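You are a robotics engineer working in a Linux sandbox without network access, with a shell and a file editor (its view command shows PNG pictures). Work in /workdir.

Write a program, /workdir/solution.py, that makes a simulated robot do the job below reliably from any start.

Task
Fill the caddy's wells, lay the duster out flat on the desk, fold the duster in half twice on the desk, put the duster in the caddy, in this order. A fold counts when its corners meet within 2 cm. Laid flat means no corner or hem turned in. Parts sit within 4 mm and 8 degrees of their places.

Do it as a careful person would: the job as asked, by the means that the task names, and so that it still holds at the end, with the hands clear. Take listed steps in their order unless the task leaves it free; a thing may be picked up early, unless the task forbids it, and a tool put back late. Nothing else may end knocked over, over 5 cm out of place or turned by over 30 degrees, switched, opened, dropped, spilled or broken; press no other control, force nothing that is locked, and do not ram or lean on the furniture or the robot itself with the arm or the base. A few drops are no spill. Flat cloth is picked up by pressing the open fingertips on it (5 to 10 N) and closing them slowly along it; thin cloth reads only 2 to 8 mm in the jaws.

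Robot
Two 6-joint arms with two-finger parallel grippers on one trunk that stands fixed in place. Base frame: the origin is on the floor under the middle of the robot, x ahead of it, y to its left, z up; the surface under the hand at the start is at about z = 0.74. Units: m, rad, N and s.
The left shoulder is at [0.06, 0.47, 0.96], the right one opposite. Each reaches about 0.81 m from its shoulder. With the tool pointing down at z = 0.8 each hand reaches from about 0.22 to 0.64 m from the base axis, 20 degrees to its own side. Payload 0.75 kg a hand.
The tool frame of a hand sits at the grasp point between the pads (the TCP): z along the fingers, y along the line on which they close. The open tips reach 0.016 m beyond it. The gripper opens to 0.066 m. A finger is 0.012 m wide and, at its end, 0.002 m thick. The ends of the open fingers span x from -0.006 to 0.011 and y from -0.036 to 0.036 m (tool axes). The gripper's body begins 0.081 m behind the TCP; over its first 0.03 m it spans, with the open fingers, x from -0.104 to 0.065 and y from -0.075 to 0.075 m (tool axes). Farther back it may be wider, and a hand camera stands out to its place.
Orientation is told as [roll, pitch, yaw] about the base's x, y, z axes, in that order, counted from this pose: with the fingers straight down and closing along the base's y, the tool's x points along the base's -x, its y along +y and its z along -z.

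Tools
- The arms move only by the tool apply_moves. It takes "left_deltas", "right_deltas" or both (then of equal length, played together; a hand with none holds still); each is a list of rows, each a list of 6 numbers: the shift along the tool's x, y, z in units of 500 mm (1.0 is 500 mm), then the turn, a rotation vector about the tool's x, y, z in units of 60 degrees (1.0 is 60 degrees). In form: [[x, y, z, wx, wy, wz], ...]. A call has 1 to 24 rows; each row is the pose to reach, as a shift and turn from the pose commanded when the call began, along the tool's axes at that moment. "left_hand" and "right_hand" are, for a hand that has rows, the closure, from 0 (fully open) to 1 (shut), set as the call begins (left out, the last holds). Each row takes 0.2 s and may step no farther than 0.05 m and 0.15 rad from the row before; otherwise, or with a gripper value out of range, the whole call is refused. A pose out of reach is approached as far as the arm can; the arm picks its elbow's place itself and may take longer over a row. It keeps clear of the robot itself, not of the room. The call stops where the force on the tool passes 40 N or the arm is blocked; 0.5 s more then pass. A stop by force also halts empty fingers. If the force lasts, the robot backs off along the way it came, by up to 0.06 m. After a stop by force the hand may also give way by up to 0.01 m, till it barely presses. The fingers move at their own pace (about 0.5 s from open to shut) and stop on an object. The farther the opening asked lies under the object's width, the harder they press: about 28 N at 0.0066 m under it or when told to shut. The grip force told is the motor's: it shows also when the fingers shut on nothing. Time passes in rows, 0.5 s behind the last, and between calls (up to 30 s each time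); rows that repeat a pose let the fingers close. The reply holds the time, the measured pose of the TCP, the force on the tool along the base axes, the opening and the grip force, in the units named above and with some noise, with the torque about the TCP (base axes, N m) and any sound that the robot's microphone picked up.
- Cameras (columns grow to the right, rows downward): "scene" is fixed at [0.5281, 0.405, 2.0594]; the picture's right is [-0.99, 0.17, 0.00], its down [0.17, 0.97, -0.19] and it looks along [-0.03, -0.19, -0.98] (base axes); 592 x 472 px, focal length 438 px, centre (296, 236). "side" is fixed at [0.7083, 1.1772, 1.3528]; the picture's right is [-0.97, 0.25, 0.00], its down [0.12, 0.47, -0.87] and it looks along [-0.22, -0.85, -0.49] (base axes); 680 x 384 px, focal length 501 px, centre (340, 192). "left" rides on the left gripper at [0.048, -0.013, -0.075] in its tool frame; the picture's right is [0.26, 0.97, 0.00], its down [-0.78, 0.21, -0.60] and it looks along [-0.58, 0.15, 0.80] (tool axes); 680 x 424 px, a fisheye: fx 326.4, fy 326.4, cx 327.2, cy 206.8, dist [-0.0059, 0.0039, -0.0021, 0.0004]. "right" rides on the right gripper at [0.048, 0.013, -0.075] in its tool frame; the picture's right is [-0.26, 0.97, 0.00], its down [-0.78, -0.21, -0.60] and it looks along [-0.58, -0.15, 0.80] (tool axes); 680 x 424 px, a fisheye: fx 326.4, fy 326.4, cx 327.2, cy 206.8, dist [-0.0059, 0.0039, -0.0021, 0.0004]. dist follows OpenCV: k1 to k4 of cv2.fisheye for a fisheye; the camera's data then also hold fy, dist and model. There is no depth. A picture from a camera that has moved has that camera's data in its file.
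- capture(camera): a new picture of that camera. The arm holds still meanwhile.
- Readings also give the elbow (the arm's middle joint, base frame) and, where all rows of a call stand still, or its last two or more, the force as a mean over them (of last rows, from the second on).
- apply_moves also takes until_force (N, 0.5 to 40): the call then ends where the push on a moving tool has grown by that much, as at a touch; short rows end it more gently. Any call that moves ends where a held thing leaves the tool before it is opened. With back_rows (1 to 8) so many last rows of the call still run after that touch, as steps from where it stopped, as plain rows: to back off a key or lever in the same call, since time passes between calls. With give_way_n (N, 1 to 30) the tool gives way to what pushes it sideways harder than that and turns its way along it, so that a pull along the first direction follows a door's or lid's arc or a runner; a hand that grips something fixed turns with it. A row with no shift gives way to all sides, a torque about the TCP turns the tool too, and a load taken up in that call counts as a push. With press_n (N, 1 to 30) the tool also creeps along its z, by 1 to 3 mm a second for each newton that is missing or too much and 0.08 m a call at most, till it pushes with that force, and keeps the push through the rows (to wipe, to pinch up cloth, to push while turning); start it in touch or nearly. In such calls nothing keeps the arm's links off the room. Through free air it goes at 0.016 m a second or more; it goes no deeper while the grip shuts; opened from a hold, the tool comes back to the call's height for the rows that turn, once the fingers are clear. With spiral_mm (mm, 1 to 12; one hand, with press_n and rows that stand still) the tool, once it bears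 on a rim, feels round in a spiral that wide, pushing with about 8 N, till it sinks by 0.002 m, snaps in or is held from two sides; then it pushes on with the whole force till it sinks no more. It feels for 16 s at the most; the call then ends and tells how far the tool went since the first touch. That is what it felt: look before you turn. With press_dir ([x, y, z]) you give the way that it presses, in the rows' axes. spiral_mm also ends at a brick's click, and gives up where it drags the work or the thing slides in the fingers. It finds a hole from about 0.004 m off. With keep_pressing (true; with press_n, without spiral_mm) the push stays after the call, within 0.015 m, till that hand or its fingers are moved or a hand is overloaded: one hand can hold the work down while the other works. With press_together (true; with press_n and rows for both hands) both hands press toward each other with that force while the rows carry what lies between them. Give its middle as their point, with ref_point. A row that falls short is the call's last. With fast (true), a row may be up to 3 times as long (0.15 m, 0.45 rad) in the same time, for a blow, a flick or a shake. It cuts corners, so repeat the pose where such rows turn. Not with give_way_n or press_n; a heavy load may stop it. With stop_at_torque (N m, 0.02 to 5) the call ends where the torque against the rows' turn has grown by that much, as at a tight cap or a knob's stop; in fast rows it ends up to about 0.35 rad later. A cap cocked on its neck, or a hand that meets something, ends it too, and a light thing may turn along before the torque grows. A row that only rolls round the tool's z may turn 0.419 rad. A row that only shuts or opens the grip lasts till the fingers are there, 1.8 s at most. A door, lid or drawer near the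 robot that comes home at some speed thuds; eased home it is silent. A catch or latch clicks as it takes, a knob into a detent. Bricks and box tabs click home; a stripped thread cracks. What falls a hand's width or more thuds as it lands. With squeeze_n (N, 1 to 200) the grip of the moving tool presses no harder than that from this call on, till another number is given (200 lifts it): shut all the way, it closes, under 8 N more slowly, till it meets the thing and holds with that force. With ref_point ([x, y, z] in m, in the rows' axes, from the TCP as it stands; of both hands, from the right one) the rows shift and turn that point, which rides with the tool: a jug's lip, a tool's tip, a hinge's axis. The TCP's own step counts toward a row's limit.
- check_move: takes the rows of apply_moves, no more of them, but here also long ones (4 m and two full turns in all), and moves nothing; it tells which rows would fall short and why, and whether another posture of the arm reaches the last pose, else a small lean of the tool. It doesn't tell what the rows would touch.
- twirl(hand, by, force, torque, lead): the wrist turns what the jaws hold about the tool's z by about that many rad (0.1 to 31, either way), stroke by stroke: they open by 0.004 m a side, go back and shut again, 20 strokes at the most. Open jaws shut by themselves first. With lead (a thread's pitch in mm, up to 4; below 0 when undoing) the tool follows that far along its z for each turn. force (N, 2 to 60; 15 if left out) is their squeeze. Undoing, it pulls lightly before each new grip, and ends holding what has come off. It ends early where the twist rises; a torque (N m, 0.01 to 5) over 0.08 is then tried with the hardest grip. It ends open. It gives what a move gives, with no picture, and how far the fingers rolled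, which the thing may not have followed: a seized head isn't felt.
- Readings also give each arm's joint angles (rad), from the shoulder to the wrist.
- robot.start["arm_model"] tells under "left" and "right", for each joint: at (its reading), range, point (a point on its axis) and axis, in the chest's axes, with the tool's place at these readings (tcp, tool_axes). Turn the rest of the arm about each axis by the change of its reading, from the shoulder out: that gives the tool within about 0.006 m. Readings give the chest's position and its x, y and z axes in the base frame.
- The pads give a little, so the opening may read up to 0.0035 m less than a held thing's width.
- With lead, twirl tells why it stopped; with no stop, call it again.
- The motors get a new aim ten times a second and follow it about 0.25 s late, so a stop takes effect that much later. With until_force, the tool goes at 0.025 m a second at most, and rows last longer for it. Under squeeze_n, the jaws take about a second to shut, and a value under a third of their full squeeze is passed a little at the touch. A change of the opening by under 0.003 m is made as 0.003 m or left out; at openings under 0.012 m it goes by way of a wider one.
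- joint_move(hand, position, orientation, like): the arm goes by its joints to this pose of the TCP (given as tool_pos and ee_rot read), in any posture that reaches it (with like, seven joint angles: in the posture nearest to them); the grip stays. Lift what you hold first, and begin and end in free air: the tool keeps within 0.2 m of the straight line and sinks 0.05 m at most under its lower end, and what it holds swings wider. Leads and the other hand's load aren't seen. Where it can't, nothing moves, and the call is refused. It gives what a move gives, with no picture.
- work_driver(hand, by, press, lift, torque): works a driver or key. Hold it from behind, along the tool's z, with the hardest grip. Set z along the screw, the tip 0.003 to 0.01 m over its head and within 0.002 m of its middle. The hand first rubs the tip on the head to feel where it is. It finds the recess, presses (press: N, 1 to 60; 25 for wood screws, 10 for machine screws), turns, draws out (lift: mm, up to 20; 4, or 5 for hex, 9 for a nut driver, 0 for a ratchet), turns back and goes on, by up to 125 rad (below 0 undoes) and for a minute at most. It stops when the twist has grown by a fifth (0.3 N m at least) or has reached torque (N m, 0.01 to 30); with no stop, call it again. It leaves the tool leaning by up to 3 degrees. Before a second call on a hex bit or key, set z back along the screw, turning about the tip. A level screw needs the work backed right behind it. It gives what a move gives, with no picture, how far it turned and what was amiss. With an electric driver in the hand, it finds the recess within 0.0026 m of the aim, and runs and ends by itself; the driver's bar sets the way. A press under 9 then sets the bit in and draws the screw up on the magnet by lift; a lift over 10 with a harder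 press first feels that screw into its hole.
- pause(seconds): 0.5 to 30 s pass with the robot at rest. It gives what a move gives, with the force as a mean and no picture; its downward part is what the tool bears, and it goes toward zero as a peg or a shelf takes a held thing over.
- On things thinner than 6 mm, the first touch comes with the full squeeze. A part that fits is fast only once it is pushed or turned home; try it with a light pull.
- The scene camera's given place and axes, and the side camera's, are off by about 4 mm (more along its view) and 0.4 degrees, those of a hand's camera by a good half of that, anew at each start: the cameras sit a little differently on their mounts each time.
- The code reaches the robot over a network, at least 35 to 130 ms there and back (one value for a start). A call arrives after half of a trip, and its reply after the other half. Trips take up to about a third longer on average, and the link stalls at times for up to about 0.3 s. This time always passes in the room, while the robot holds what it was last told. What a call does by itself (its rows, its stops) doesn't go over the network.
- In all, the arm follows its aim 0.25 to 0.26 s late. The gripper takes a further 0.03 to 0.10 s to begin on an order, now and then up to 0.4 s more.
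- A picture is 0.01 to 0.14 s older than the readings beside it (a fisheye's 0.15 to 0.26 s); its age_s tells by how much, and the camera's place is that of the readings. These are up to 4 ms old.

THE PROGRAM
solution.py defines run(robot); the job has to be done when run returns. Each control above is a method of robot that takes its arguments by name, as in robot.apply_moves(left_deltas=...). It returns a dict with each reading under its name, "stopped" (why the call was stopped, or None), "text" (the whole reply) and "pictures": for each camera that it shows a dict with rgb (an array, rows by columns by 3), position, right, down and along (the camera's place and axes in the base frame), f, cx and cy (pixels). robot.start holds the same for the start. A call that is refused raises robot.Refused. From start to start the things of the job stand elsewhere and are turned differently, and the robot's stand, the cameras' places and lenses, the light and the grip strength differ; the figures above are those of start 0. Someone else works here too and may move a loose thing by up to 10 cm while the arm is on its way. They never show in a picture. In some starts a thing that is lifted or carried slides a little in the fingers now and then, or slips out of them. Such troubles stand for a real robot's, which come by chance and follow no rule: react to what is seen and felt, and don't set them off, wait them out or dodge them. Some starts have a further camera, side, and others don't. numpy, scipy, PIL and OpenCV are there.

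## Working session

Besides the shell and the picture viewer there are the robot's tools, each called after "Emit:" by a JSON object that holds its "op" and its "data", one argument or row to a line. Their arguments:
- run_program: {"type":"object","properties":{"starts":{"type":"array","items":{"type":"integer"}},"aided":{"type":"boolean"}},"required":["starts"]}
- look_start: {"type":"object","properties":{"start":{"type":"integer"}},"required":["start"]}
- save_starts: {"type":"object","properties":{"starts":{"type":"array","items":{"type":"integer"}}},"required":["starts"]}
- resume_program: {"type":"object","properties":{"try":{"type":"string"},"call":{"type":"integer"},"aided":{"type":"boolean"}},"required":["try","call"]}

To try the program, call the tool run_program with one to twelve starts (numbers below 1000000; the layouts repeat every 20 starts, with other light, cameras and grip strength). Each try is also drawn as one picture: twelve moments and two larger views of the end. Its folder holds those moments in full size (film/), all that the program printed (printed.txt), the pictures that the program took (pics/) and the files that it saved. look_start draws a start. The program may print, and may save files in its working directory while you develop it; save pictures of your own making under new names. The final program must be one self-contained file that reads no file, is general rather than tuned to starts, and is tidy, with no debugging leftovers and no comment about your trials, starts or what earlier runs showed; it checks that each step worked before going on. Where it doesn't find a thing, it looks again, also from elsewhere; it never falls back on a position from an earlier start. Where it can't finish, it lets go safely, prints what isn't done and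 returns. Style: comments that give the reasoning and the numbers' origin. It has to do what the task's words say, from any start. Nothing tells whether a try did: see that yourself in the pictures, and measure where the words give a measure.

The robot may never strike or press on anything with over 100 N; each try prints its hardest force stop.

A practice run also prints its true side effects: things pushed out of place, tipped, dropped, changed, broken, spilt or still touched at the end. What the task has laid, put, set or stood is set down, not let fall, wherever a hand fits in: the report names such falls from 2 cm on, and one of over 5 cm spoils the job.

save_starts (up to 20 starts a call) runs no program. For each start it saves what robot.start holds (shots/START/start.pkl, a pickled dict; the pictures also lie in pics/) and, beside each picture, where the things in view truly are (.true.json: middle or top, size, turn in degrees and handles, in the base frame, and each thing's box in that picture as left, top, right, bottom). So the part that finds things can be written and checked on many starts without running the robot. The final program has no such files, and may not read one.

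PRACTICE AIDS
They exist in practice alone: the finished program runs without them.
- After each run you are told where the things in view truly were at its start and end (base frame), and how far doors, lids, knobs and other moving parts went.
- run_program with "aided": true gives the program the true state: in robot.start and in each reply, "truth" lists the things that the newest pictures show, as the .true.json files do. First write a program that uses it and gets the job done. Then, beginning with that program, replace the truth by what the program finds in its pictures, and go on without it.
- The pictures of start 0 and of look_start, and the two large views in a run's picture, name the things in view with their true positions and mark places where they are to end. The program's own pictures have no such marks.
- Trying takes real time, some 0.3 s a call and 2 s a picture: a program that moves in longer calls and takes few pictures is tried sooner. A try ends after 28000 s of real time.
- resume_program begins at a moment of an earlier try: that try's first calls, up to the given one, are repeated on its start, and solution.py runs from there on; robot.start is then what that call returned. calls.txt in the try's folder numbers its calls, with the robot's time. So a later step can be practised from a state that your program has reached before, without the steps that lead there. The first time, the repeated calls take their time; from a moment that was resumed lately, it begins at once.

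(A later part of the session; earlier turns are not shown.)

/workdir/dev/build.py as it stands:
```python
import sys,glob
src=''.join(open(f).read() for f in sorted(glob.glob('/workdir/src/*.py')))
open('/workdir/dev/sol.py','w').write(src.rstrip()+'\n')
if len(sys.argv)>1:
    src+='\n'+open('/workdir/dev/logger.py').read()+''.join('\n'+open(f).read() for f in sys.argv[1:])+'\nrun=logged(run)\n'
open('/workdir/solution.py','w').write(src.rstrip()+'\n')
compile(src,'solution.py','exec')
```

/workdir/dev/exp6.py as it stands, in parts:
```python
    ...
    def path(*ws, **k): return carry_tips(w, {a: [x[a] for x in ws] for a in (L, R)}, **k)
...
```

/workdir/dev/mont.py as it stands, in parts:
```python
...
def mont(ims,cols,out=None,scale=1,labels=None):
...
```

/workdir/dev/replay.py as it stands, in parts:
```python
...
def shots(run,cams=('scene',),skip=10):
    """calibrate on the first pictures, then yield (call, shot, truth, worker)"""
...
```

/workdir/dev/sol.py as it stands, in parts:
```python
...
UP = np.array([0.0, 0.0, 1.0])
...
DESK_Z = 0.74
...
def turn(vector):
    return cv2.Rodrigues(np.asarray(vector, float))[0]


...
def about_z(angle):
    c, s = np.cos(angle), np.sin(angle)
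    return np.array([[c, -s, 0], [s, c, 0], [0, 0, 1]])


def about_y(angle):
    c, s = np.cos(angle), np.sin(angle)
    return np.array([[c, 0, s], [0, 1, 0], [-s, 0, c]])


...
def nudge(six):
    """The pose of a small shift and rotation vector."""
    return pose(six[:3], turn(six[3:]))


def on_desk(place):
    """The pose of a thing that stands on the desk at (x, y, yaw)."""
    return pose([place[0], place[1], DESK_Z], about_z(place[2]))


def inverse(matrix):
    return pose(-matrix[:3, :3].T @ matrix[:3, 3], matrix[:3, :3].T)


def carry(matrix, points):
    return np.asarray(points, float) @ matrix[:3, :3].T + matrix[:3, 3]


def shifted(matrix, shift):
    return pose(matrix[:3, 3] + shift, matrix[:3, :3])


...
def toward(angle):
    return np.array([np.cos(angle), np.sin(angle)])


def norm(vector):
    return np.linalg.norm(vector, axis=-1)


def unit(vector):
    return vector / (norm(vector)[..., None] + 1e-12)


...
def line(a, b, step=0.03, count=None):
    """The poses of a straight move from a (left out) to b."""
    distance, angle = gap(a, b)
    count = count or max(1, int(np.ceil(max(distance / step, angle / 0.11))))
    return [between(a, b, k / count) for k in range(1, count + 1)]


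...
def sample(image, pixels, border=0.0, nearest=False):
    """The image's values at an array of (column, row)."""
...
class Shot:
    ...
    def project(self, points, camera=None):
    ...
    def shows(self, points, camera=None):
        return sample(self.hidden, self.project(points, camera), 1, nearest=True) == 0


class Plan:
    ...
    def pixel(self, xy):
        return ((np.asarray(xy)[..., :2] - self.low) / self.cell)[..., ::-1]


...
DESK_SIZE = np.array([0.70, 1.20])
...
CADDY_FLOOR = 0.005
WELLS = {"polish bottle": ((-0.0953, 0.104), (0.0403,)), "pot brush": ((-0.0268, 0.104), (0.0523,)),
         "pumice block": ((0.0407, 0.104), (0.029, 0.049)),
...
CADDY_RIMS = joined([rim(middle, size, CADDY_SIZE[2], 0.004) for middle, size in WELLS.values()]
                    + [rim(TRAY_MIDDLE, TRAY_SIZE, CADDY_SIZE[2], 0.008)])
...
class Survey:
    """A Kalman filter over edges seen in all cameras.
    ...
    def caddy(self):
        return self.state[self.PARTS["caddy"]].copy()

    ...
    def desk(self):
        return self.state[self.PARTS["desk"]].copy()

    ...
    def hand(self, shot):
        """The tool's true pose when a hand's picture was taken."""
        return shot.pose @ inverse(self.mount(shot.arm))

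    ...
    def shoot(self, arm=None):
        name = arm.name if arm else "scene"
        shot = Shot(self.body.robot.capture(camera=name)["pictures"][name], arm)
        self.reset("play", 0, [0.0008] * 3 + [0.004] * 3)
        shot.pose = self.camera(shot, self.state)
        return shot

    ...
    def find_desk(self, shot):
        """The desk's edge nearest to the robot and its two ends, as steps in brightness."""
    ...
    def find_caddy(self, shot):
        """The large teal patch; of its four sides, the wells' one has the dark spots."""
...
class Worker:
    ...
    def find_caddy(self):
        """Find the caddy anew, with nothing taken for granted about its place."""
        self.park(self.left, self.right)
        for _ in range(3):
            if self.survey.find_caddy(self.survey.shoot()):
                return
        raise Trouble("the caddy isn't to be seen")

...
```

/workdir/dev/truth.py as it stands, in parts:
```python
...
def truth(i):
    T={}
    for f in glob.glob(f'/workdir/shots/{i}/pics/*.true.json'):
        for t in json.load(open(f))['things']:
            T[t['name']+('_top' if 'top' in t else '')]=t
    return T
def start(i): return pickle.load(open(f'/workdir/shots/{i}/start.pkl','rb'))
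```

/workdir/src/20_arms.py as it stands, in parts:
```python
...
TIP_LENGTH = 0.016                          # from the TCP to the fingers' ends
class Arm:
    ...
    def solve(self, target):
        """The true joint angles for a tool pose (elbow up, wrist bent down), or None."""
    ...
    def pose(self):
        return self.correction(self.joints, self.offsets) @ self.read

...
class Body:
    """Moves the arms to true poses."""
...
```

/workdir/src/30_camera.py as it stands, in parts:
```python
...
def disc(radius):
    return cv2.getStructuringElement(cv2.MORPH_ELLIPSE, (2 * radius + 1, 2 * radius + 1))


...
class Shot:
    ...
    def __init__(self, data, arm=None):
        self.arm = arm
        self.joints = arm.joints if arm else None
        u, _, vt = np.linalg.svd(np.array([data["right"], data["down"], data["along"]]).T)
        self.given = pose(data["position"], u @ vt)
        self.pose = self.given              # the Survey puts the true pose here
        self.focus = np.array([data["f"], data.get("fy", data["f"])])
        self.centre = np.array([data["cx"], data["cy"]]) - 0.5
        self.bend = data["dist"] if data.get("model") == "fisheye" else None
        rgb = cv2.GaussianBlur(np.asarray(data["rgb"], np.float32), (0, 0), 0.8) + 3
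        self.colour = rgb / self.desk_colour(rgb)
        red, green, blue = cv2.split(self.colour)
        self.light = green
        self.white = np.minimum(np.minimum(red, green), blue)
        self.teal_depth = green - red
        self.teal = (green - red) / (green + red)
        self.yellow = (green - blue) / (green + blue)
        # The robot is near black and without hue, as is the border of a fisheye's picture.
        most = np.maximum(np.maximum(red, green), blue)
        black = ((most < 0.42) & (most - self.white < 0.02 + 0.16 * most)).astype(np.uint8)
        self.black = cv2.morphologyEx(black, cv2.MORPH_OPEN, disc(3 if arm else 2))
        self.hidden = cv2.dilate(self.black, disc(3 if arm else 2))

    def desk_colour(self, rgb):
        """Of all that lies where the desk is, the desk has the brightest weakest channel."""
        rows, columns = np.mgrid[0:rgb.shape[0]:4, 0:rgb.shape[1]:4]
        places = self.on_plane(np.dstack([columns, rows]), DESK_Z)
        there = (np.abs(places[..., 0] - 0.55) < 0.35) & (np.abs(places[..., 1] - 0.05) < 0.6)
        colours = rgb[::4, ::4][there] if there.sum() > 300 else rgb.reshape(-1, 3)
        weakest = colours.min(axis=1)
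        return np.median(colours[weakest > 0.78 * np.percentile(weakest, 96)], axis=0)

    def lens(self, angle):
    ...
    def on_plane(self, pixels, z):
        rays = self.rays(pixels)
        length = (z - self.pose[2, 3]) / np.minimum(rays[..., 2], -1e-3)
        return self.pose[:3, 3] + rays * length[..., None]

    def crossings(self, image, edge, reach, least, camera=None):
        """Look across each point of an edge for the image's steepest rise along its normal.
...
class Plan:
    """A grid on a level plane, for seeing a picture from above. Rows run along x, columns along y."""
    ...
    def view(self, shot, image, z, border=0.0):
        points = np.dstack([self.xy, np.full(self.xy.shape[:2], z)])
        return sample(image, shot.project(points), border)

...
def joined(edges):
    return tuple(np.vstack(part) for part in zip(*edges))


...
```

View /workdir/dev/a.png

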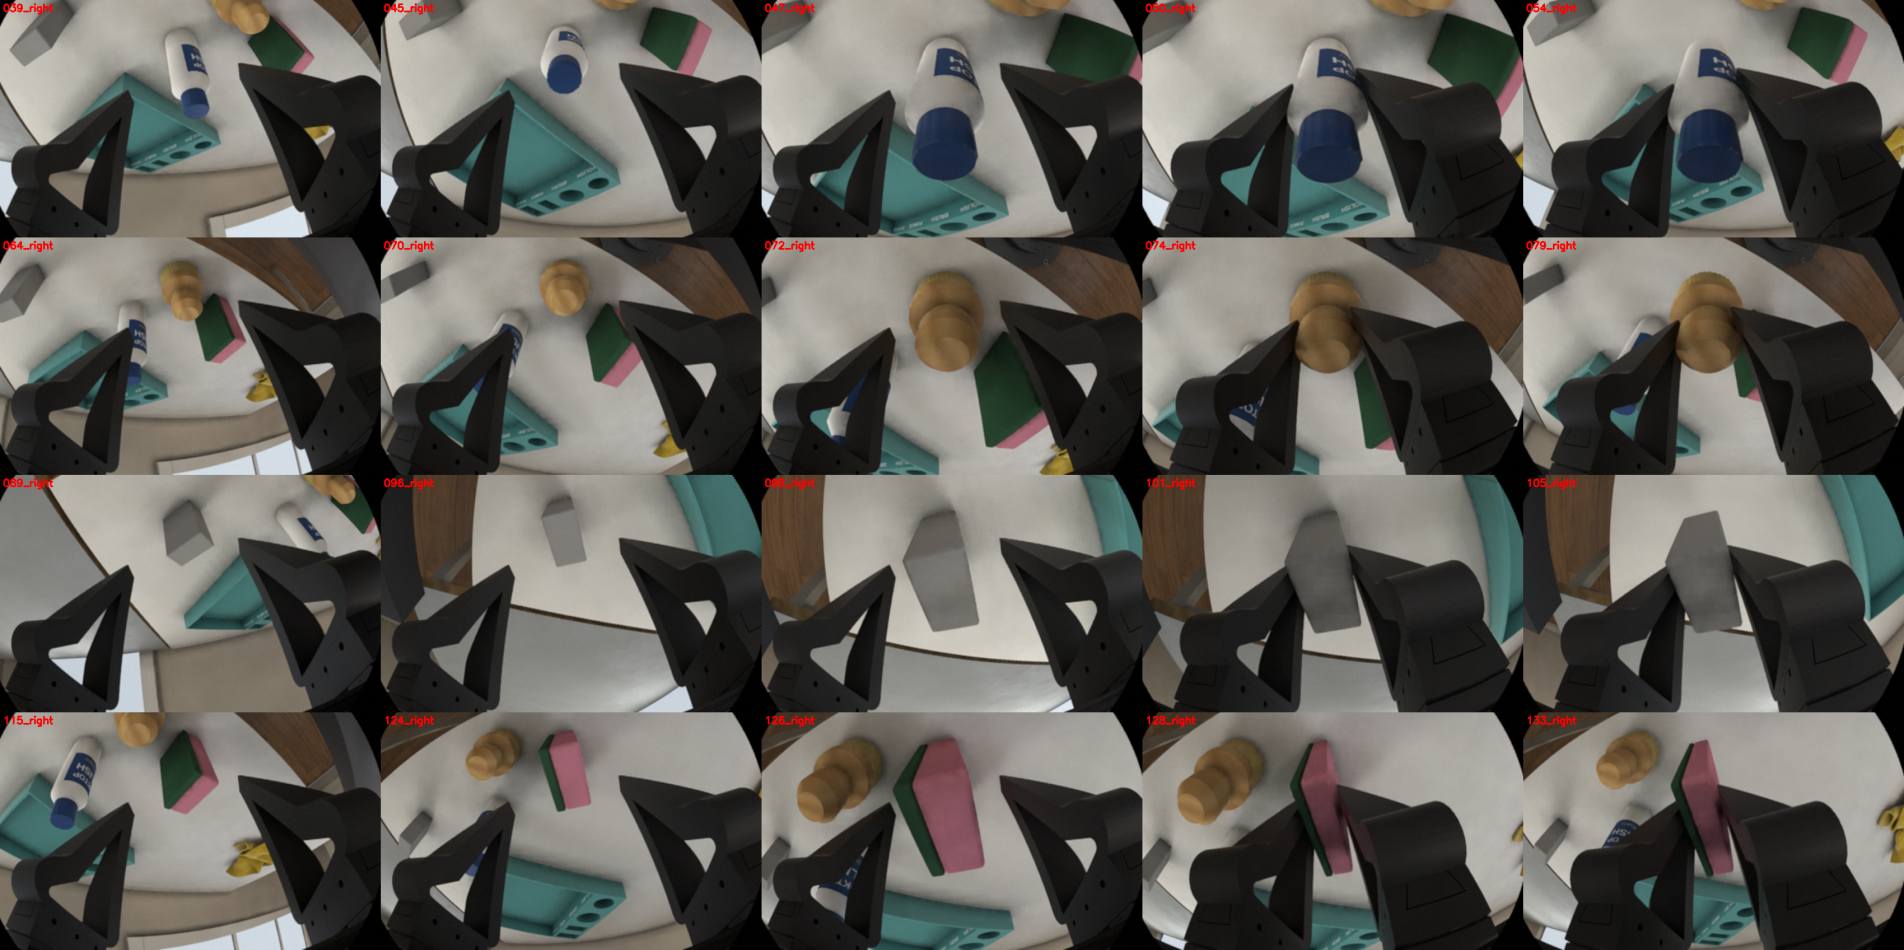

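```bash
cd /workdir && python3 - <<'E'
import sys; sys.path.insert(0,'dev')
from replay import *; import cv2; from mont import mont
ims=[]
for i,shot,T,w in shots('010_start13',('scene','right')):
    if i<125: continue
    c=T['caddy']; C=sol.on_desk([*c['centre'][:2],np.radians(c['yaw'])])
    print(i,c['centre'],c['yaw'],sol.carry(sol.inverse(C),w.right.pose[:3,3])*1000, w.right.width)
    if shot.arm and i<152:
        im=np.clip(shot.colour*190,0,255).astype(np.uint8)[...,::-1].copy()
        for p in shot.project(sol.carry(C,sol.CADDY_RIMS[0])): cv2.circle(im,tuple(p.round().astype(int).tolist()),1,(0,0,255),-1)
        ims.append(im)
mont(ims,2,'dev/a.png',0.7)
E
```

```text
127 [0.642, -0.245, 0.76] 12.0 [-297.307  318.569  191.898] 0.0657
133 [0.644, -0.245, 0.76] 13.0 [-126.823  -28.873   37.945] 0.0038
135 [0.671, -0.264, 0.76] 26.0 [-129.245  -29.895   38.505] 0.0065
136 [0.671, -0.264, 0.76] 26.0 [-129.245  -29.895   38.505] 0.0065
139 [0.671, -0.264, 0.76] 26.0 [-127.29   -32.044  120.976] 0.0195
148 [0.671, -0.264, 0.76] 26.0 [-119.465  -31.712   58.364] 0.0183
150 [0.67, -0.261, 0.76] 25.0 [-113.253   18.853   57.824] 0.0187
151 [0.67, -0.261, 0.76] 25.0 [-113.253   18.853   57.824] 0.0187
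154 [0.67, -0.261, 0.76] 25.0 [-109.032   25.632  130.157] 0.0208
163 [0.674, -0.259, 0.76] 26.0 [-127.728  -30.015   24.616] 0.0038
165 [0.705, -0.27, 0.76] 37.0 [-129.348  -30.119   23.926] 0.0073
166 [0.705, -0.27, 0.76] 37.0 [-129.348  -30.119   23.926] 0.0073
169 [0.704, -0.27, 0.76] 37.0 [-133.271  -39.528  122.265] 0.0204
176 [0.705, -0.27, 0.76] 37.0 [-125.026  -30.791   22.741] 0.0101
178 [0.693, -0.242, 0.76] 23.0 [-127.216  -31.216   23.084] 0.0063
179 [0.693, -0.242, 0.76] 23.0 [-127.216  -31.216   23.084] 0.0063
182 [0.693, -0.241, 0.76] 23.0 [-125.276  -27.8    120.373] 0.0204
```

View /workdir/dev/a.png

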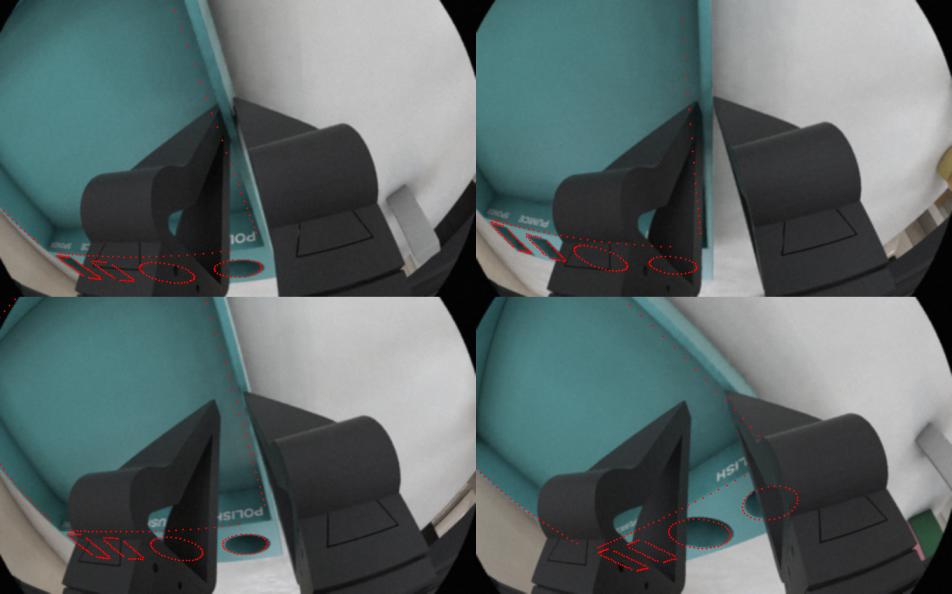

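```bash
cd /workdir && cat > dev/t_profile.py <<'E'
from replay import *; import cv2; from mont import mont
c={'polish bottle':[], 'pot brush':[]}
for run in ('010_start6','010_start11','010_start13'):
    for i,shot,T,w in shots(run,('right',)):
        for n in c:
            p=np.array(T[n]['centre']); d=shot.pose[:3,3]-p; px=shot.project(p)
            if abs(T[n]['foot_top_z'][0]-.74)<.002 and 60<px[0]<620 and 50<px[1]<380 and shot.shows(p+np.array([[0,0,.03],[0,0,0],[0,0,-.03]])).all(): c[n].append((d[2]/sol.norm(d)+sol.norm(d),shot,p))
ims=[]
for n in c:
    for _,shot,p in sorted(c[n],key=lambda t:t[0])[:4]:
        d=shot.pose[:3,3]-p; side=sol.unit(np.cross(sol.UP,d))
        R,Z=np.meshgrid(np.arange(-.04,.04,.00033),np.arange(.145,-.03,-.00033))
        im=np.clip(sol.sample(shot.colour,shot.project(np.r_[p[:2],.74]+R[...,None]*side+Z[...,None]*sol.UP))*200,0,255).astype(np.uint8)[...,::-1].copy()
        for z in range(0,130,10): y=int((.145-z/1000)/.00033); cv2.line(im,(0,y),(25,y),(0,0,255),1); cv2.putText(im,str(z),(26,y+4),0,.35,(0,0,255),1); [cv2.circle(im,(int((r/1000+.04)/.00033),y),1,(0,0,255),-1) for r in range(-20,31,10)]
        cv2.putText(im,'el %.0f'%np.degrees(np.arcsin(d[2]/sol.norm(d))),(150,15),0,.5,(0,0,255),1); ims.append(im)
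mont(ims,8,'/workdir/dev/a.png',0.9)
E
cd dev && python3 t_profile.py
```

```text
(no output)
```

View /workdir/dev/a.png

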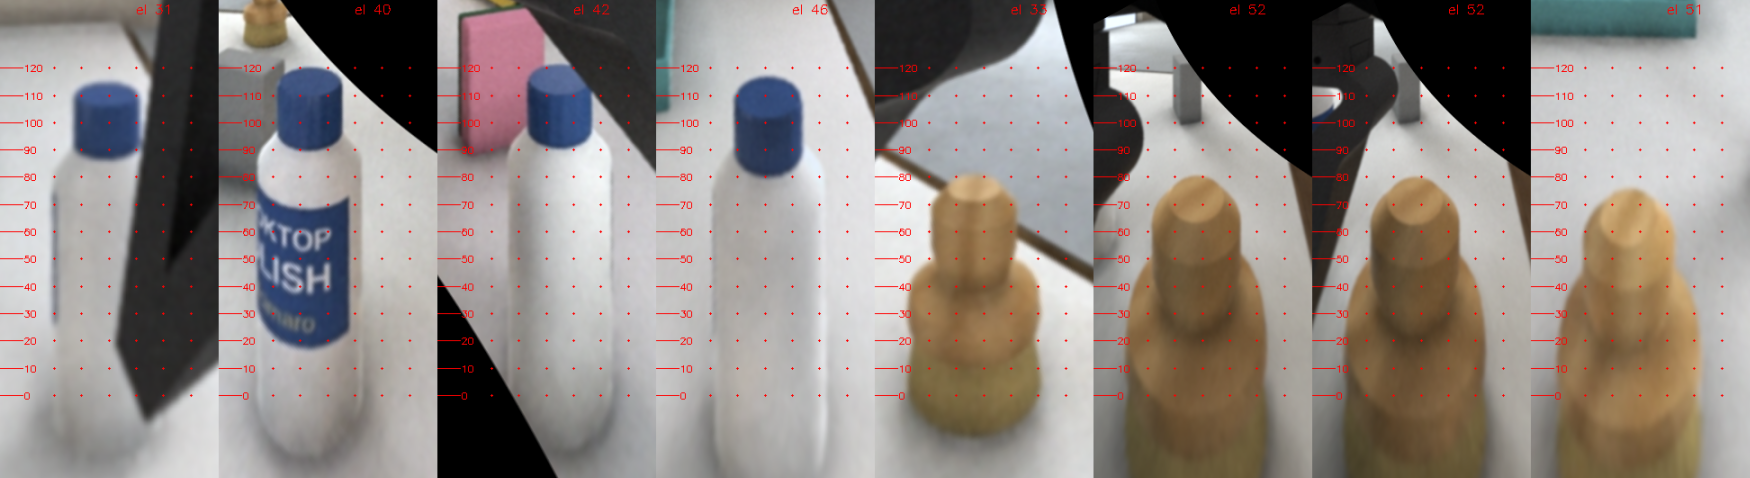

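```bash
cd /workdir && cat > dev/t_colours.py <<'E'
from replay import *; import cv2; from mont import mont; from truth import *
class R: pass
S={n:[] for n in ('polish bottle','pot brush','pumice block','dry sponge','caddy','duster')}; ims=[]
for i in range(20):
    r=R(); r.start=start(i); r.capture=lambda camera: r.start
    b=sol.Body(r); s=sol.Survey(b); T=truth(i)
    sh=s.shoot(); s.find_desk(sh); s.find_caddy(sh)
    # align with the truth through the caddy
    off=np.r_[s.caddy[:2]-T['caddy']['centre'][:2],0]
    row=[]
    for n in S:
        p=np.array(T[n]['centre'])+off
        if n=='polish bottle': p[2]=.85
        px=sh.project(p); x,y=px.round().astype(int)
        if n not in('caddy','duster'):
            im=np.clip(sh.colour*200,0,255).astype(np.uint8)[...,::-1]; im=cv2.copyMakeBorder(im,30,30,30,30,0)
            row.append(cv2.resize(im[y+8:y+52,x+8:x+52],None,fx=2,fy=2,interpolation=cv2.INTER_CUBIC))
        if sh.hidden[y,x]==0 or n=='pumice block': S[n].append([sh.light[y,x],sh.teal[y,x],sh.yellow[y,x]])
    ims.append(np.hstack(row))
for n in S: print(n,len(S[n]),np.percentile(S[n],[0,10,50,90,100],axis=0).T.round(2).tolist())
mont(ims,4,'/workdir/dev/a.png',1)
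E
cd dev && python3 t_colours.py
```

```text
polish bottle 20 [[0.37, 0.38, 0.4, 0.42, 0.46], [0.14, 0.15, 0.17, 0.18, 0.19], [-0.25, -0.24, -0.22, -0.21, -0.21]]
pot brush 20 [[0.49, 0.59, 0.65, 0.8, 0.85], [-0.14, -0.13, -0.11, -0.1, -0.1], [0.17, 0.19, 0.2, 0.23, 0.24]]
pumice block 20 [[0.22, 0.63, 0.73, 0.82, 0.84], [-0.0, -0.0, 0.01, 0.01, 0.02], [-0.02, -0.01, -0.0, 0.0, 0.01]]
dry sponge 19 [[0.39, 0.4, 0.65, 0.68, 0.7], [-0.22, -0.22, -0.21, 0.04, 0.24], [-0.08, -0.08, -0.07, 0.08, 0.15]]
caddy 20 [[0.62, 0.65, 0.68, 0.78, 0.81], [0.23, 0.24, 0.24, 0.25, 0.26], [-0.02, -0.02, -0.01, -0.0, 0.0]]
duster 20 [[0.53, 0.6, 0.79, 0.83, 0.89], [-0.1, -0.09, -0.08, -0.06, -0.06], [0.33, 0.34, 0.43, 0.48, 0.49]]
```

View /workdir/dev/a.png

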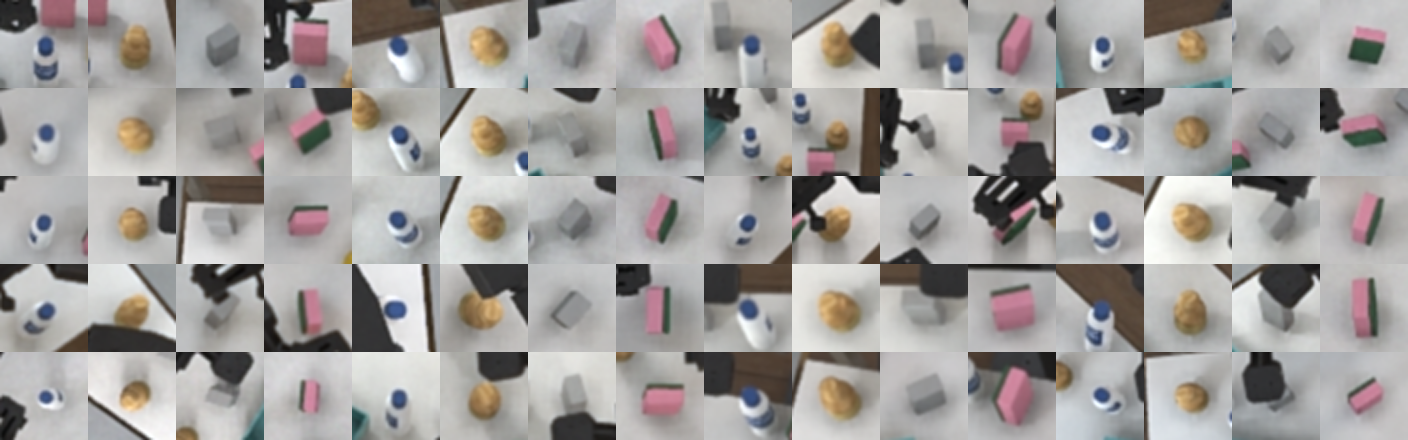

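```bash
cd /workdir && cat > src/35_solids.py <<'E'
# ---------------------------------------------------------------------------------------------
# Solids, for keeping the hands off what they aren't to touch
# ---------------------------------------------------------------------------------------------
def lattice(low, high, step):
    """Points that fill a box, no farther apart than step."""
    marks = [np.linspace(a, b, int(np.ceil((b - a) / step)) + 1) for a, b in zip(low, high)]
    return np.array(list(itertools.product(*marks)))


# In the tool's frame: the fingers' rail, the block beside it, the camera, and the wrist's motors.
# The outer measures are the task's; their division was read from pictures of the hand.
HAND_BODY = np.vstack([lattice((-0.033, -0.078, -0.111), (0.033, 0.078, -0.081), 0.018),
                       lattice((-0.108, -0.026, -0.111), (-0.05, 0.026, -0.081), 0.018),
                       lattice((0.035, -0.032, -0.1), (0.066, 0.032, -0.068), 0.016),
                       lattice((-0.035, -0.035, -0.23), (0.035, 0.035, -0.13), 0.035)])
# A finger is a wedge, 12 by 2 mm at its end and about 40 by 42 mm at the rail.
FINGER = np.array([(x, y, TIP_LENGTH - back) for back in np.arange(0, 0.097, 0.008)
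                   for x in (-0.006 - 0.1 * back, 0.006 + 0.2 * back) for y in (0, 0.002 + 0.42 * back)])


def hand_points(opening):
    finger = FINGER + [0, opening / 2, 0]
    return np.vstack([HAND_BODY, finger, finger * [1, -1, 1]])


class Solid:
    """A box or a cylinder. Its pose is that of its foot's middle."""

    def __init__(self, where, size, is_round=False):
        self.pose, self.size, self.is_round = where, np.asarray(size, float), is_round

    def distance(self, points):
        out = np.abs(carry(inverse(self.pose), points) - UP * self.size[2] / 2)
        if self.is_round:
            out = np.stack([norm(out[..., :2]), 0 * out[..., 0], out[..., 2]], -1)
        out = out - self.size / 2
        return norm(np.maximum(out, 0)) + np.minimum(out.max(-1), 0)


def clearance(points, poses, solids):
    """The least distance to any of the solids that points get when carried through these poses."""
    swept = np.vstack([carry(where, points) for where in poses])
    return min([solid.distance(swept).min() for solid in solids], default=1.0)


# The slab that the arms are bolted to, with 5 mm to spare.
STAND = Solid(pose([-0.105, 0, 0.78]), (0.6, 1.4, 0.14))
DESK = Solid(pose([0.6, 0, 0]), (2, 3, DESK_Z))


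E
cat > src/47_things.py <<'E'
# ---------------------------------------------------------------------------------------------
# The four things that go into the wells
# ---------------------------------------------------------------------------------------------
def turned(*profile):
    """Points on a body of revolution with this profile of (radius, height)."""
    return np.array([[*(radius * toward(angle)), z] for radius, z in profile
                     for angle in np.linspace(0, 2 * np.pi, 48, endpoint=False)])


def block(size):
    return lattice(np.multiply(size, (-0.5, -0.5, 0)), np.multiply(size, (0.5, 0.5, 1)), 1.0)


def silhouette(points, eye, count=60):
    """The outline of a convex body seen from eye, as an edge with normals pointing inward."""
    middle = points.mean(0)
    axes = np.linalg.svd((middle - eye)[None])[2]
    seen = (points - eye) @ axes.T
    flat = (seen[:, 1:] / np.abs(seen[:, :1])).astype(np.float32)
    hull = cv2.convexHull(flat, returnPoints=False)[:, 0]
    hull = np.r_[hull, hull[0]]
    way = np.r_[0, np.cumsum(norm(np.diff(flat[hull], axis=0)))]
    marks = (np.arange(count) + 0.5) / count * way[-1]
    on = np.c_[tuple(np.interp(marks, way, column) for column in points[hull].T)]
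    return on, unit(np.diff(points[hull], axis=0))[np.searchsorted(way, marks) - 1], unit(middle - on)


def likeness(shot, colour):
    """An image that is about 1 on this colour and about 0 on the desk, the caddy and the others.

    Measured as (teal, yellow): blue (0.17, -0.22), tan (-0.11, 0.2), the sponge's pink
    (-0.21, -0.07) and green (0.24, 0.15), the caddy (0.24, 0), the duster (-0.08, 0.45).
    """
    teal, yellow = shot.teal, shot.yellow
    if colour == "blue":
        image = np.minimum(-yellow, 2 * teal) / 0.2
    elif colour == "tan":
        image = np.minimum(yellow / 0.2, 1.5 - teal / 0.1)
    elif colour == "sponge":
        image = np.maximum(np.minimum(-teal, 0.1 - yellow) / 0.2, np.minimum(teal, yellow) / 0.12)
        image = cv2.morphologyEx(image, cv2.MORPH_CLOSE, disc(3))   # the seam between the colours
    elif colour == "grey":                  # without hue, and 15 to 50 % darker than the desk
        image = np.clip((1.05 - shot.light) / 0.4, 0, 1.5) * np.clip(1.2 - np.hypot(teal, yellow) / 0.15, 0, 1)
    else:
        image = shot.white * 1.5            # white: told from the desk only by its shadow
    return np.clip(image, 0, 1.5).astype(np.float32)


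class Thing(Solid):
    """Parts are (colour, points of a convex body), the one that is easiest to find first."""

    def __init__(self, name, size, hold, parts=None, colour=None):
        super().__init__(None, size, parts is not None)
        self.name, self.hold = name, hold   # hold: how high above its foot it is gripped
        self.parts = parts or [(colour, block(size))]
        self.points = np.vstack([points for _, points in self.parts])
        self.squash = np.ones(3)
        self.in_well = False

    def outlines(self, where, eye):
        return [silhouette(carry(where, points * self.squash), eye) for _, points in self.parts]

    def rests(self):
        """The ways in which it can stand or lie on a level top, standing first."""
        tips = [np.eye(3), about_y(np.pi / 2)] + [turn([np.pi / 2, 0, 0])] * (not self.is_round)
        for k, tip in enumerate(tips):
            yaws = np.arange(0, 2 * np.pi if self.is_round else np.pi, np.pi / 16)
            for yaw in yaws[:1] if self.is_round and k == 0 else yaws:
                axes = about_z(yaw) @ tip
                yield pose(-UP * (self.points @ axes[2]).min(), axes), k == 0

    def spot(self, shot, desk, hidden):
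        """Where on the desk the scene camera sees a patch of its colour (or None)."""
        colour, points = self.parts[0]
        z = DESK_Z + points[:, 2].mean()
        plan = Plan(desk[:2] - DESK_SIZE / 2 - 0.05, desk[:2] + DESK_SIZE / 2 + 0.05, 0.003)
        rows, columns = np.indices(shot.light.shape)
        behind = shot.on_plane(np.dstack([columns, rows]), DESK_Z)[..., :2]
        # Floor and steel table have the colours of the brush and the pumice.
        counts = (np.abs(behind - desk[:2]) < DESK_SIZE / 2 - 0.006).all(-1) | (colour in ("blue", "sponge"))
        image = likeness(shot, colour)
        if colour == "grey":                # shadows are wide, blurred edges thin
            image = cv2.morphologyEx(image * (counts & (hidden == 0)), cv2.MORPH_OPEN, disc(2))
            image = 2 * cv2.morphologyEx(image, cv2.MORPH_TOPHAT, disc(12))
        image = plan.view(shot, image * (counts & (hidden == 0)), z)
        image = cv2.GaussianBlur(image, (0, 0), 2 if colour == "blue" else 3.5)
        peak = np.unravel_index(image.argmax(), image.shape)
        if image[peak] < 0.3:
            return None
        weight = image * (norm(plan.xy - plan.xy[peak]) < 0.05) * (image > 0.5 * image[peak])
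        return np.r_[np.tensordot(weight, plan.xy, 2) / weight.sum(), z]

    def search(self, shot, point, floor, reach=0.03):
        """Try all rests on a top at height floor, at all shifts about the sight line to a point."""
        eye, tries = shot.pose[:3, 3], []
        images = [np.minimum(likeness(shot, colour), 1) for colour, _ in self.parts]
        shifts = lattice((-reach, -reach, 0), (reach, reach, 0), 0.003)
        for rest, stands in self.rests():
            key = carry(rest, self.parts[0][1].mean(0))
            where = shifted(rest, np.r_[point[:2] - key[:2], floor])
            score = np.zeros(len(shifts))
            for image, (points, _, inward) in zip(images, self.outlines(where, eye)):
                places = (points[::2] + shifts[:, None])
                inside, outside = (shot.project(places + side * inward[::2]) for side in (0.003, -0.003))
                rise = np.clip(sample(image, inside) - sample(image, outside), -0.2, 0.4)
                score += np.where(sample(shot.hidden, outside, 1, nearest=True), 0.05, rise).mean(1)
            tries.append((score.max(), shifted(where, shifts[score.argmax()]), stands))
        tries.sort(key=lambda entry: -entry[0])
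        tries = [entry for entry in tries if entry[2]][:2] + [entry for entry in tries if not entry[2]][:4]
        fits = [(*self.fit_resting(shot, where, 6), stands) for _, where, stands in tries]
        return max(fits, key=lambda fit: fit[1] + 0.05 * fit[2])[:2]

    def fit_resting(self, shot, where, reach):
        middle = pose(carry(where, UP * self.size[2] / 2))
        return self.fit(shot, where, middle, (0.01, 0.01, 1e-4, 1e-3, 1e-3, 0.3), reach)

    def fit(self, shot, where, pivot, spread, reach):
        """Fit a pose to the picture, shifting and turning it by about spread in the pivot's axes.

        Gives the pose and the share of the outline in view that the picture bears out.
        """
        images = [likeness(shot, colour) for colour, _ in self.parts]
        change, stiff = np.zeros(6), np.diag(1 / np.square(spread))
        spans = [span for span in (30, 20, 12, 6, 4, 3, 2) if span <= reach]
        for span in spans[:1] + spans + spans[-1:]:
            moved = pivot @ nudge(change) @ inverse(pivot) @ where
            found, shares = [], []
            for image, edge in zip(images, self.outlines(moved, shot.pose[:3, 3])):
                good, pixels, across = shot.crossings(image, edge, span, 0.07)
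                found.append((edge[0][good], pixels[good], across[good]))
                shares.append(good.sum() / max(shot.shows(edge[0]).sum(), 20))
            points, pixels, across = joined(found)
            if len(points) < 8:
                return where, 0.0
            local = carry(inverse(pivot @ nudge(change)), points)
            misfits = [((shot.project(carry(pivot @ nudge(change + step), local)) - pixels) * across).sum(1)
                       for step in np.vstack([np.zeros(6), 1e-5 * np.eye(6)])]
            misfit, slope = misfits[0], (np.array(misfits[1:]) - misfits[0]).T / 1e-5
            step = np.zeros(6)
            for _ in range(4):              # weighted as in Survey.fit
                weight = 1 / (1 + ((misfit + slope @ step) / (span / 3)) ** 2) / 1.5 ** 2
                step = -np.linalg.solve(stiff + slope.T @ (slope * weight[:, None]),
                                        slope.T @ (weight * misfit) + stiff @ change)
            change = change + step
        return pivot @ nudge(change) @ inverse(pivot) @ where, 0.7 * shares[0] + 0.3 * shares[-1]


def the_things():
    """Their measures were taken from close pictures. The short ones come first, so that the
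    hand doesn't have to work beside the tall ones."""
    return [Thing("pumice block", (0.026, 0.046, 0.07), 0.058, colour="grey"),
            Thing("pot brush", (0.05, 0.05, 0.073), 0.059,
                  [("tan", turned((0.0245, 0), (0.024, 0.032), (0.014, 0.043))),
                   ("tan", turned((0.012, 0.042), (0.0155, 0.052), (0.0155, 0.066), (0.009, 0.073)))]),
            Thing("dry sponge", (0.03, 0.055, 0.085), 0.066, colour="sponge"),
            Thing("polish bottle", (0.038, 0.038, 0.114), 0.072,
                  [("blue", turned((0.012, 0.097), (0.012, 0.114))),
                   ("white", turned((0.018, 0), (0.019, 0.002), (0.019, 0.084), (0.011, 0.097)))])]


E
python3 - <<'E'
s=open('/workdir/src/30_camera.py').read()
s=s.replace('''        self.black = cv2.morphologyEx(black, cv2.MORPH_OPEN, disc(3 if arm else 2))
        self.hidden = cv2.dilate(self.black, disc(3 if arm else 2))
''','''        black = cv2.morphologyEx(black, cv2.MORPH_OPEN, disc(3 if arm else 2))
        self.hidden = self.robot = cv2.dilate(black, disc(3 if arm else 2))

    def hide(self, things):
        """Take no edges from where these things are in the picture."""
        self.hidden = self.robot.copy()
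        for thing in things:
            if thing.pose is not None:
                for points, _, inward in thing.outlines(thing.pose, self.pose[:3, 3]):
                    if ((points - self.pose[:3, 3]) @ self.pose[:3, 2]).min() > 0:
                        cv2.fillPoly(self.hidden, [np.int32(self.project(points - 0.002 * inward))], 1)
''')
open('/workdir/src/30_camera.py','w').write(s)
E
python3 dev/build.py
cat > dev/t_spot.py <<'E'
from replay import *; import cv2,time; from mont import mont; from truth import *
class R: pass
for i in range(20):
    r=R(); r.start=start(i); r.capture=lambda camera: r.start
    b=sol.Body(r); s=sol.Survey(b); T=truth(i)
    sh=s.shoot(); s.find_desk(sh); s.find_caddy(sh)
    off=s.caddy[:2]-T['caddy']['centre'][:2]; out=[]
    hidden=sh.hidden|cv2.dilate((sh.yellow>.4).astype(np.uint8),sol.disc(5))
    for t in sol.the_things():
        p=t.spot(sh,s.desk,hidden); out.append(None if p is None else ((p[:2]-off-T[t.name]['centre'][:2])*1000).round().astype(int).tolist())
    print(i,out)
E
cd dev; python3 t_spot.py
```

```text
0 [[-51, -174], [-4, 0], [-3, -4], [0, 6]]
1 [[326, -25], [1, 2], [-1, -2], [1, 1]]
2 [[8, 23], [-1, -3], [-6, 3], [-3, 1]]
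3 [[-46, -133], [2, 2], [2, 3], [1, 2]]
4 [[394, -8], [1, 1], [0, 2], [0, 2]]
5 [[384, 141], [1, 4], [0, 2], [1, 3]]
6 [[-8, 20], [-3, 3], [0, -2], [-2, 8]]
7 [[199, -150], [-1, 1], [-3, -1], [-1, 0]]
8 [[1, 16], [3, 0], [2, 1], [1, -1]]
9 [[4, 10], [0, 1], [-4, 0], [-1, 0]]
10 [[488, -234], [-4, -1], [-9, -4], [-2, 1]]
11 [[-1, 19], [0, 1], [-4, 0], [-2, 1]]
12 [[527, -48], [-1, -2], [-4, -2], [-4, 0]]
13 [[150, -92], [-3, 5], [-2, 4], [-2, 1]]
14 [[9, 14], [1, -1], [1, 2], [-1, 0]]
15 [[7, 26], [-1, 1], [0, 0], [8, 8]]
16 [[53, 57], [2, 3], [4, 3], [1, 2]]
17 [[497, 87], [-1, 3], [-3, 6], [-2, 2]]
18 [[-64, -175], [-1, 0], [-1, 2], [-2, 0]]
19 [[42, -60], [0, 2], [1, 3], [-1, 0]]
```

```bash
cd /workdir/dev && cat > t_spot2.py <<'E'
from replay import *; import cv2,time; from mont import mont; from truth import *
class R: pass
ims=[]
for i in (0,1,4,7,13,19):
    r=R(); r.start=start(i); r.capture=lambda camera: r.start
    b=sol.Body(r); s=sol.Survey(b); T=truth(i)
    sh=s.shoot(); s.find_desk(sh); s.find_caddy(sh)
    hidden=sh.hidden|cv2.dilate((sh.yellow>.4).astype(np.uint8),sol.disc(5))
    t=sol.the_things()[0]; p=t.spot(sh,s.desk,hidden)
    pl=sol.Plan(s.desk[:2]-[.4,.65],s.desk[:2]+[.4,.3],.003)
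    a=np.clip(pl.view(sh,sh.colour,.775)*200,0,255).astype(np.uint8)[...,::-1].copy()
    cv2.circle(a,tuple(pl.pixel(p).astype(int).tolist()),12,(0,0,255),1)
    g=np.clip(pl.view(sh,sol.likeness(sh,'grey')*(hidden==0),.775)*200,0,255).astype(np.uint8)
    ims.append(np.hstack([a,np.dstack([g]*3)]))
mont(ims,2,'/workdir/dev/a.png',1)
E
python3 t_spot2.py
```

```text
(no output)
```

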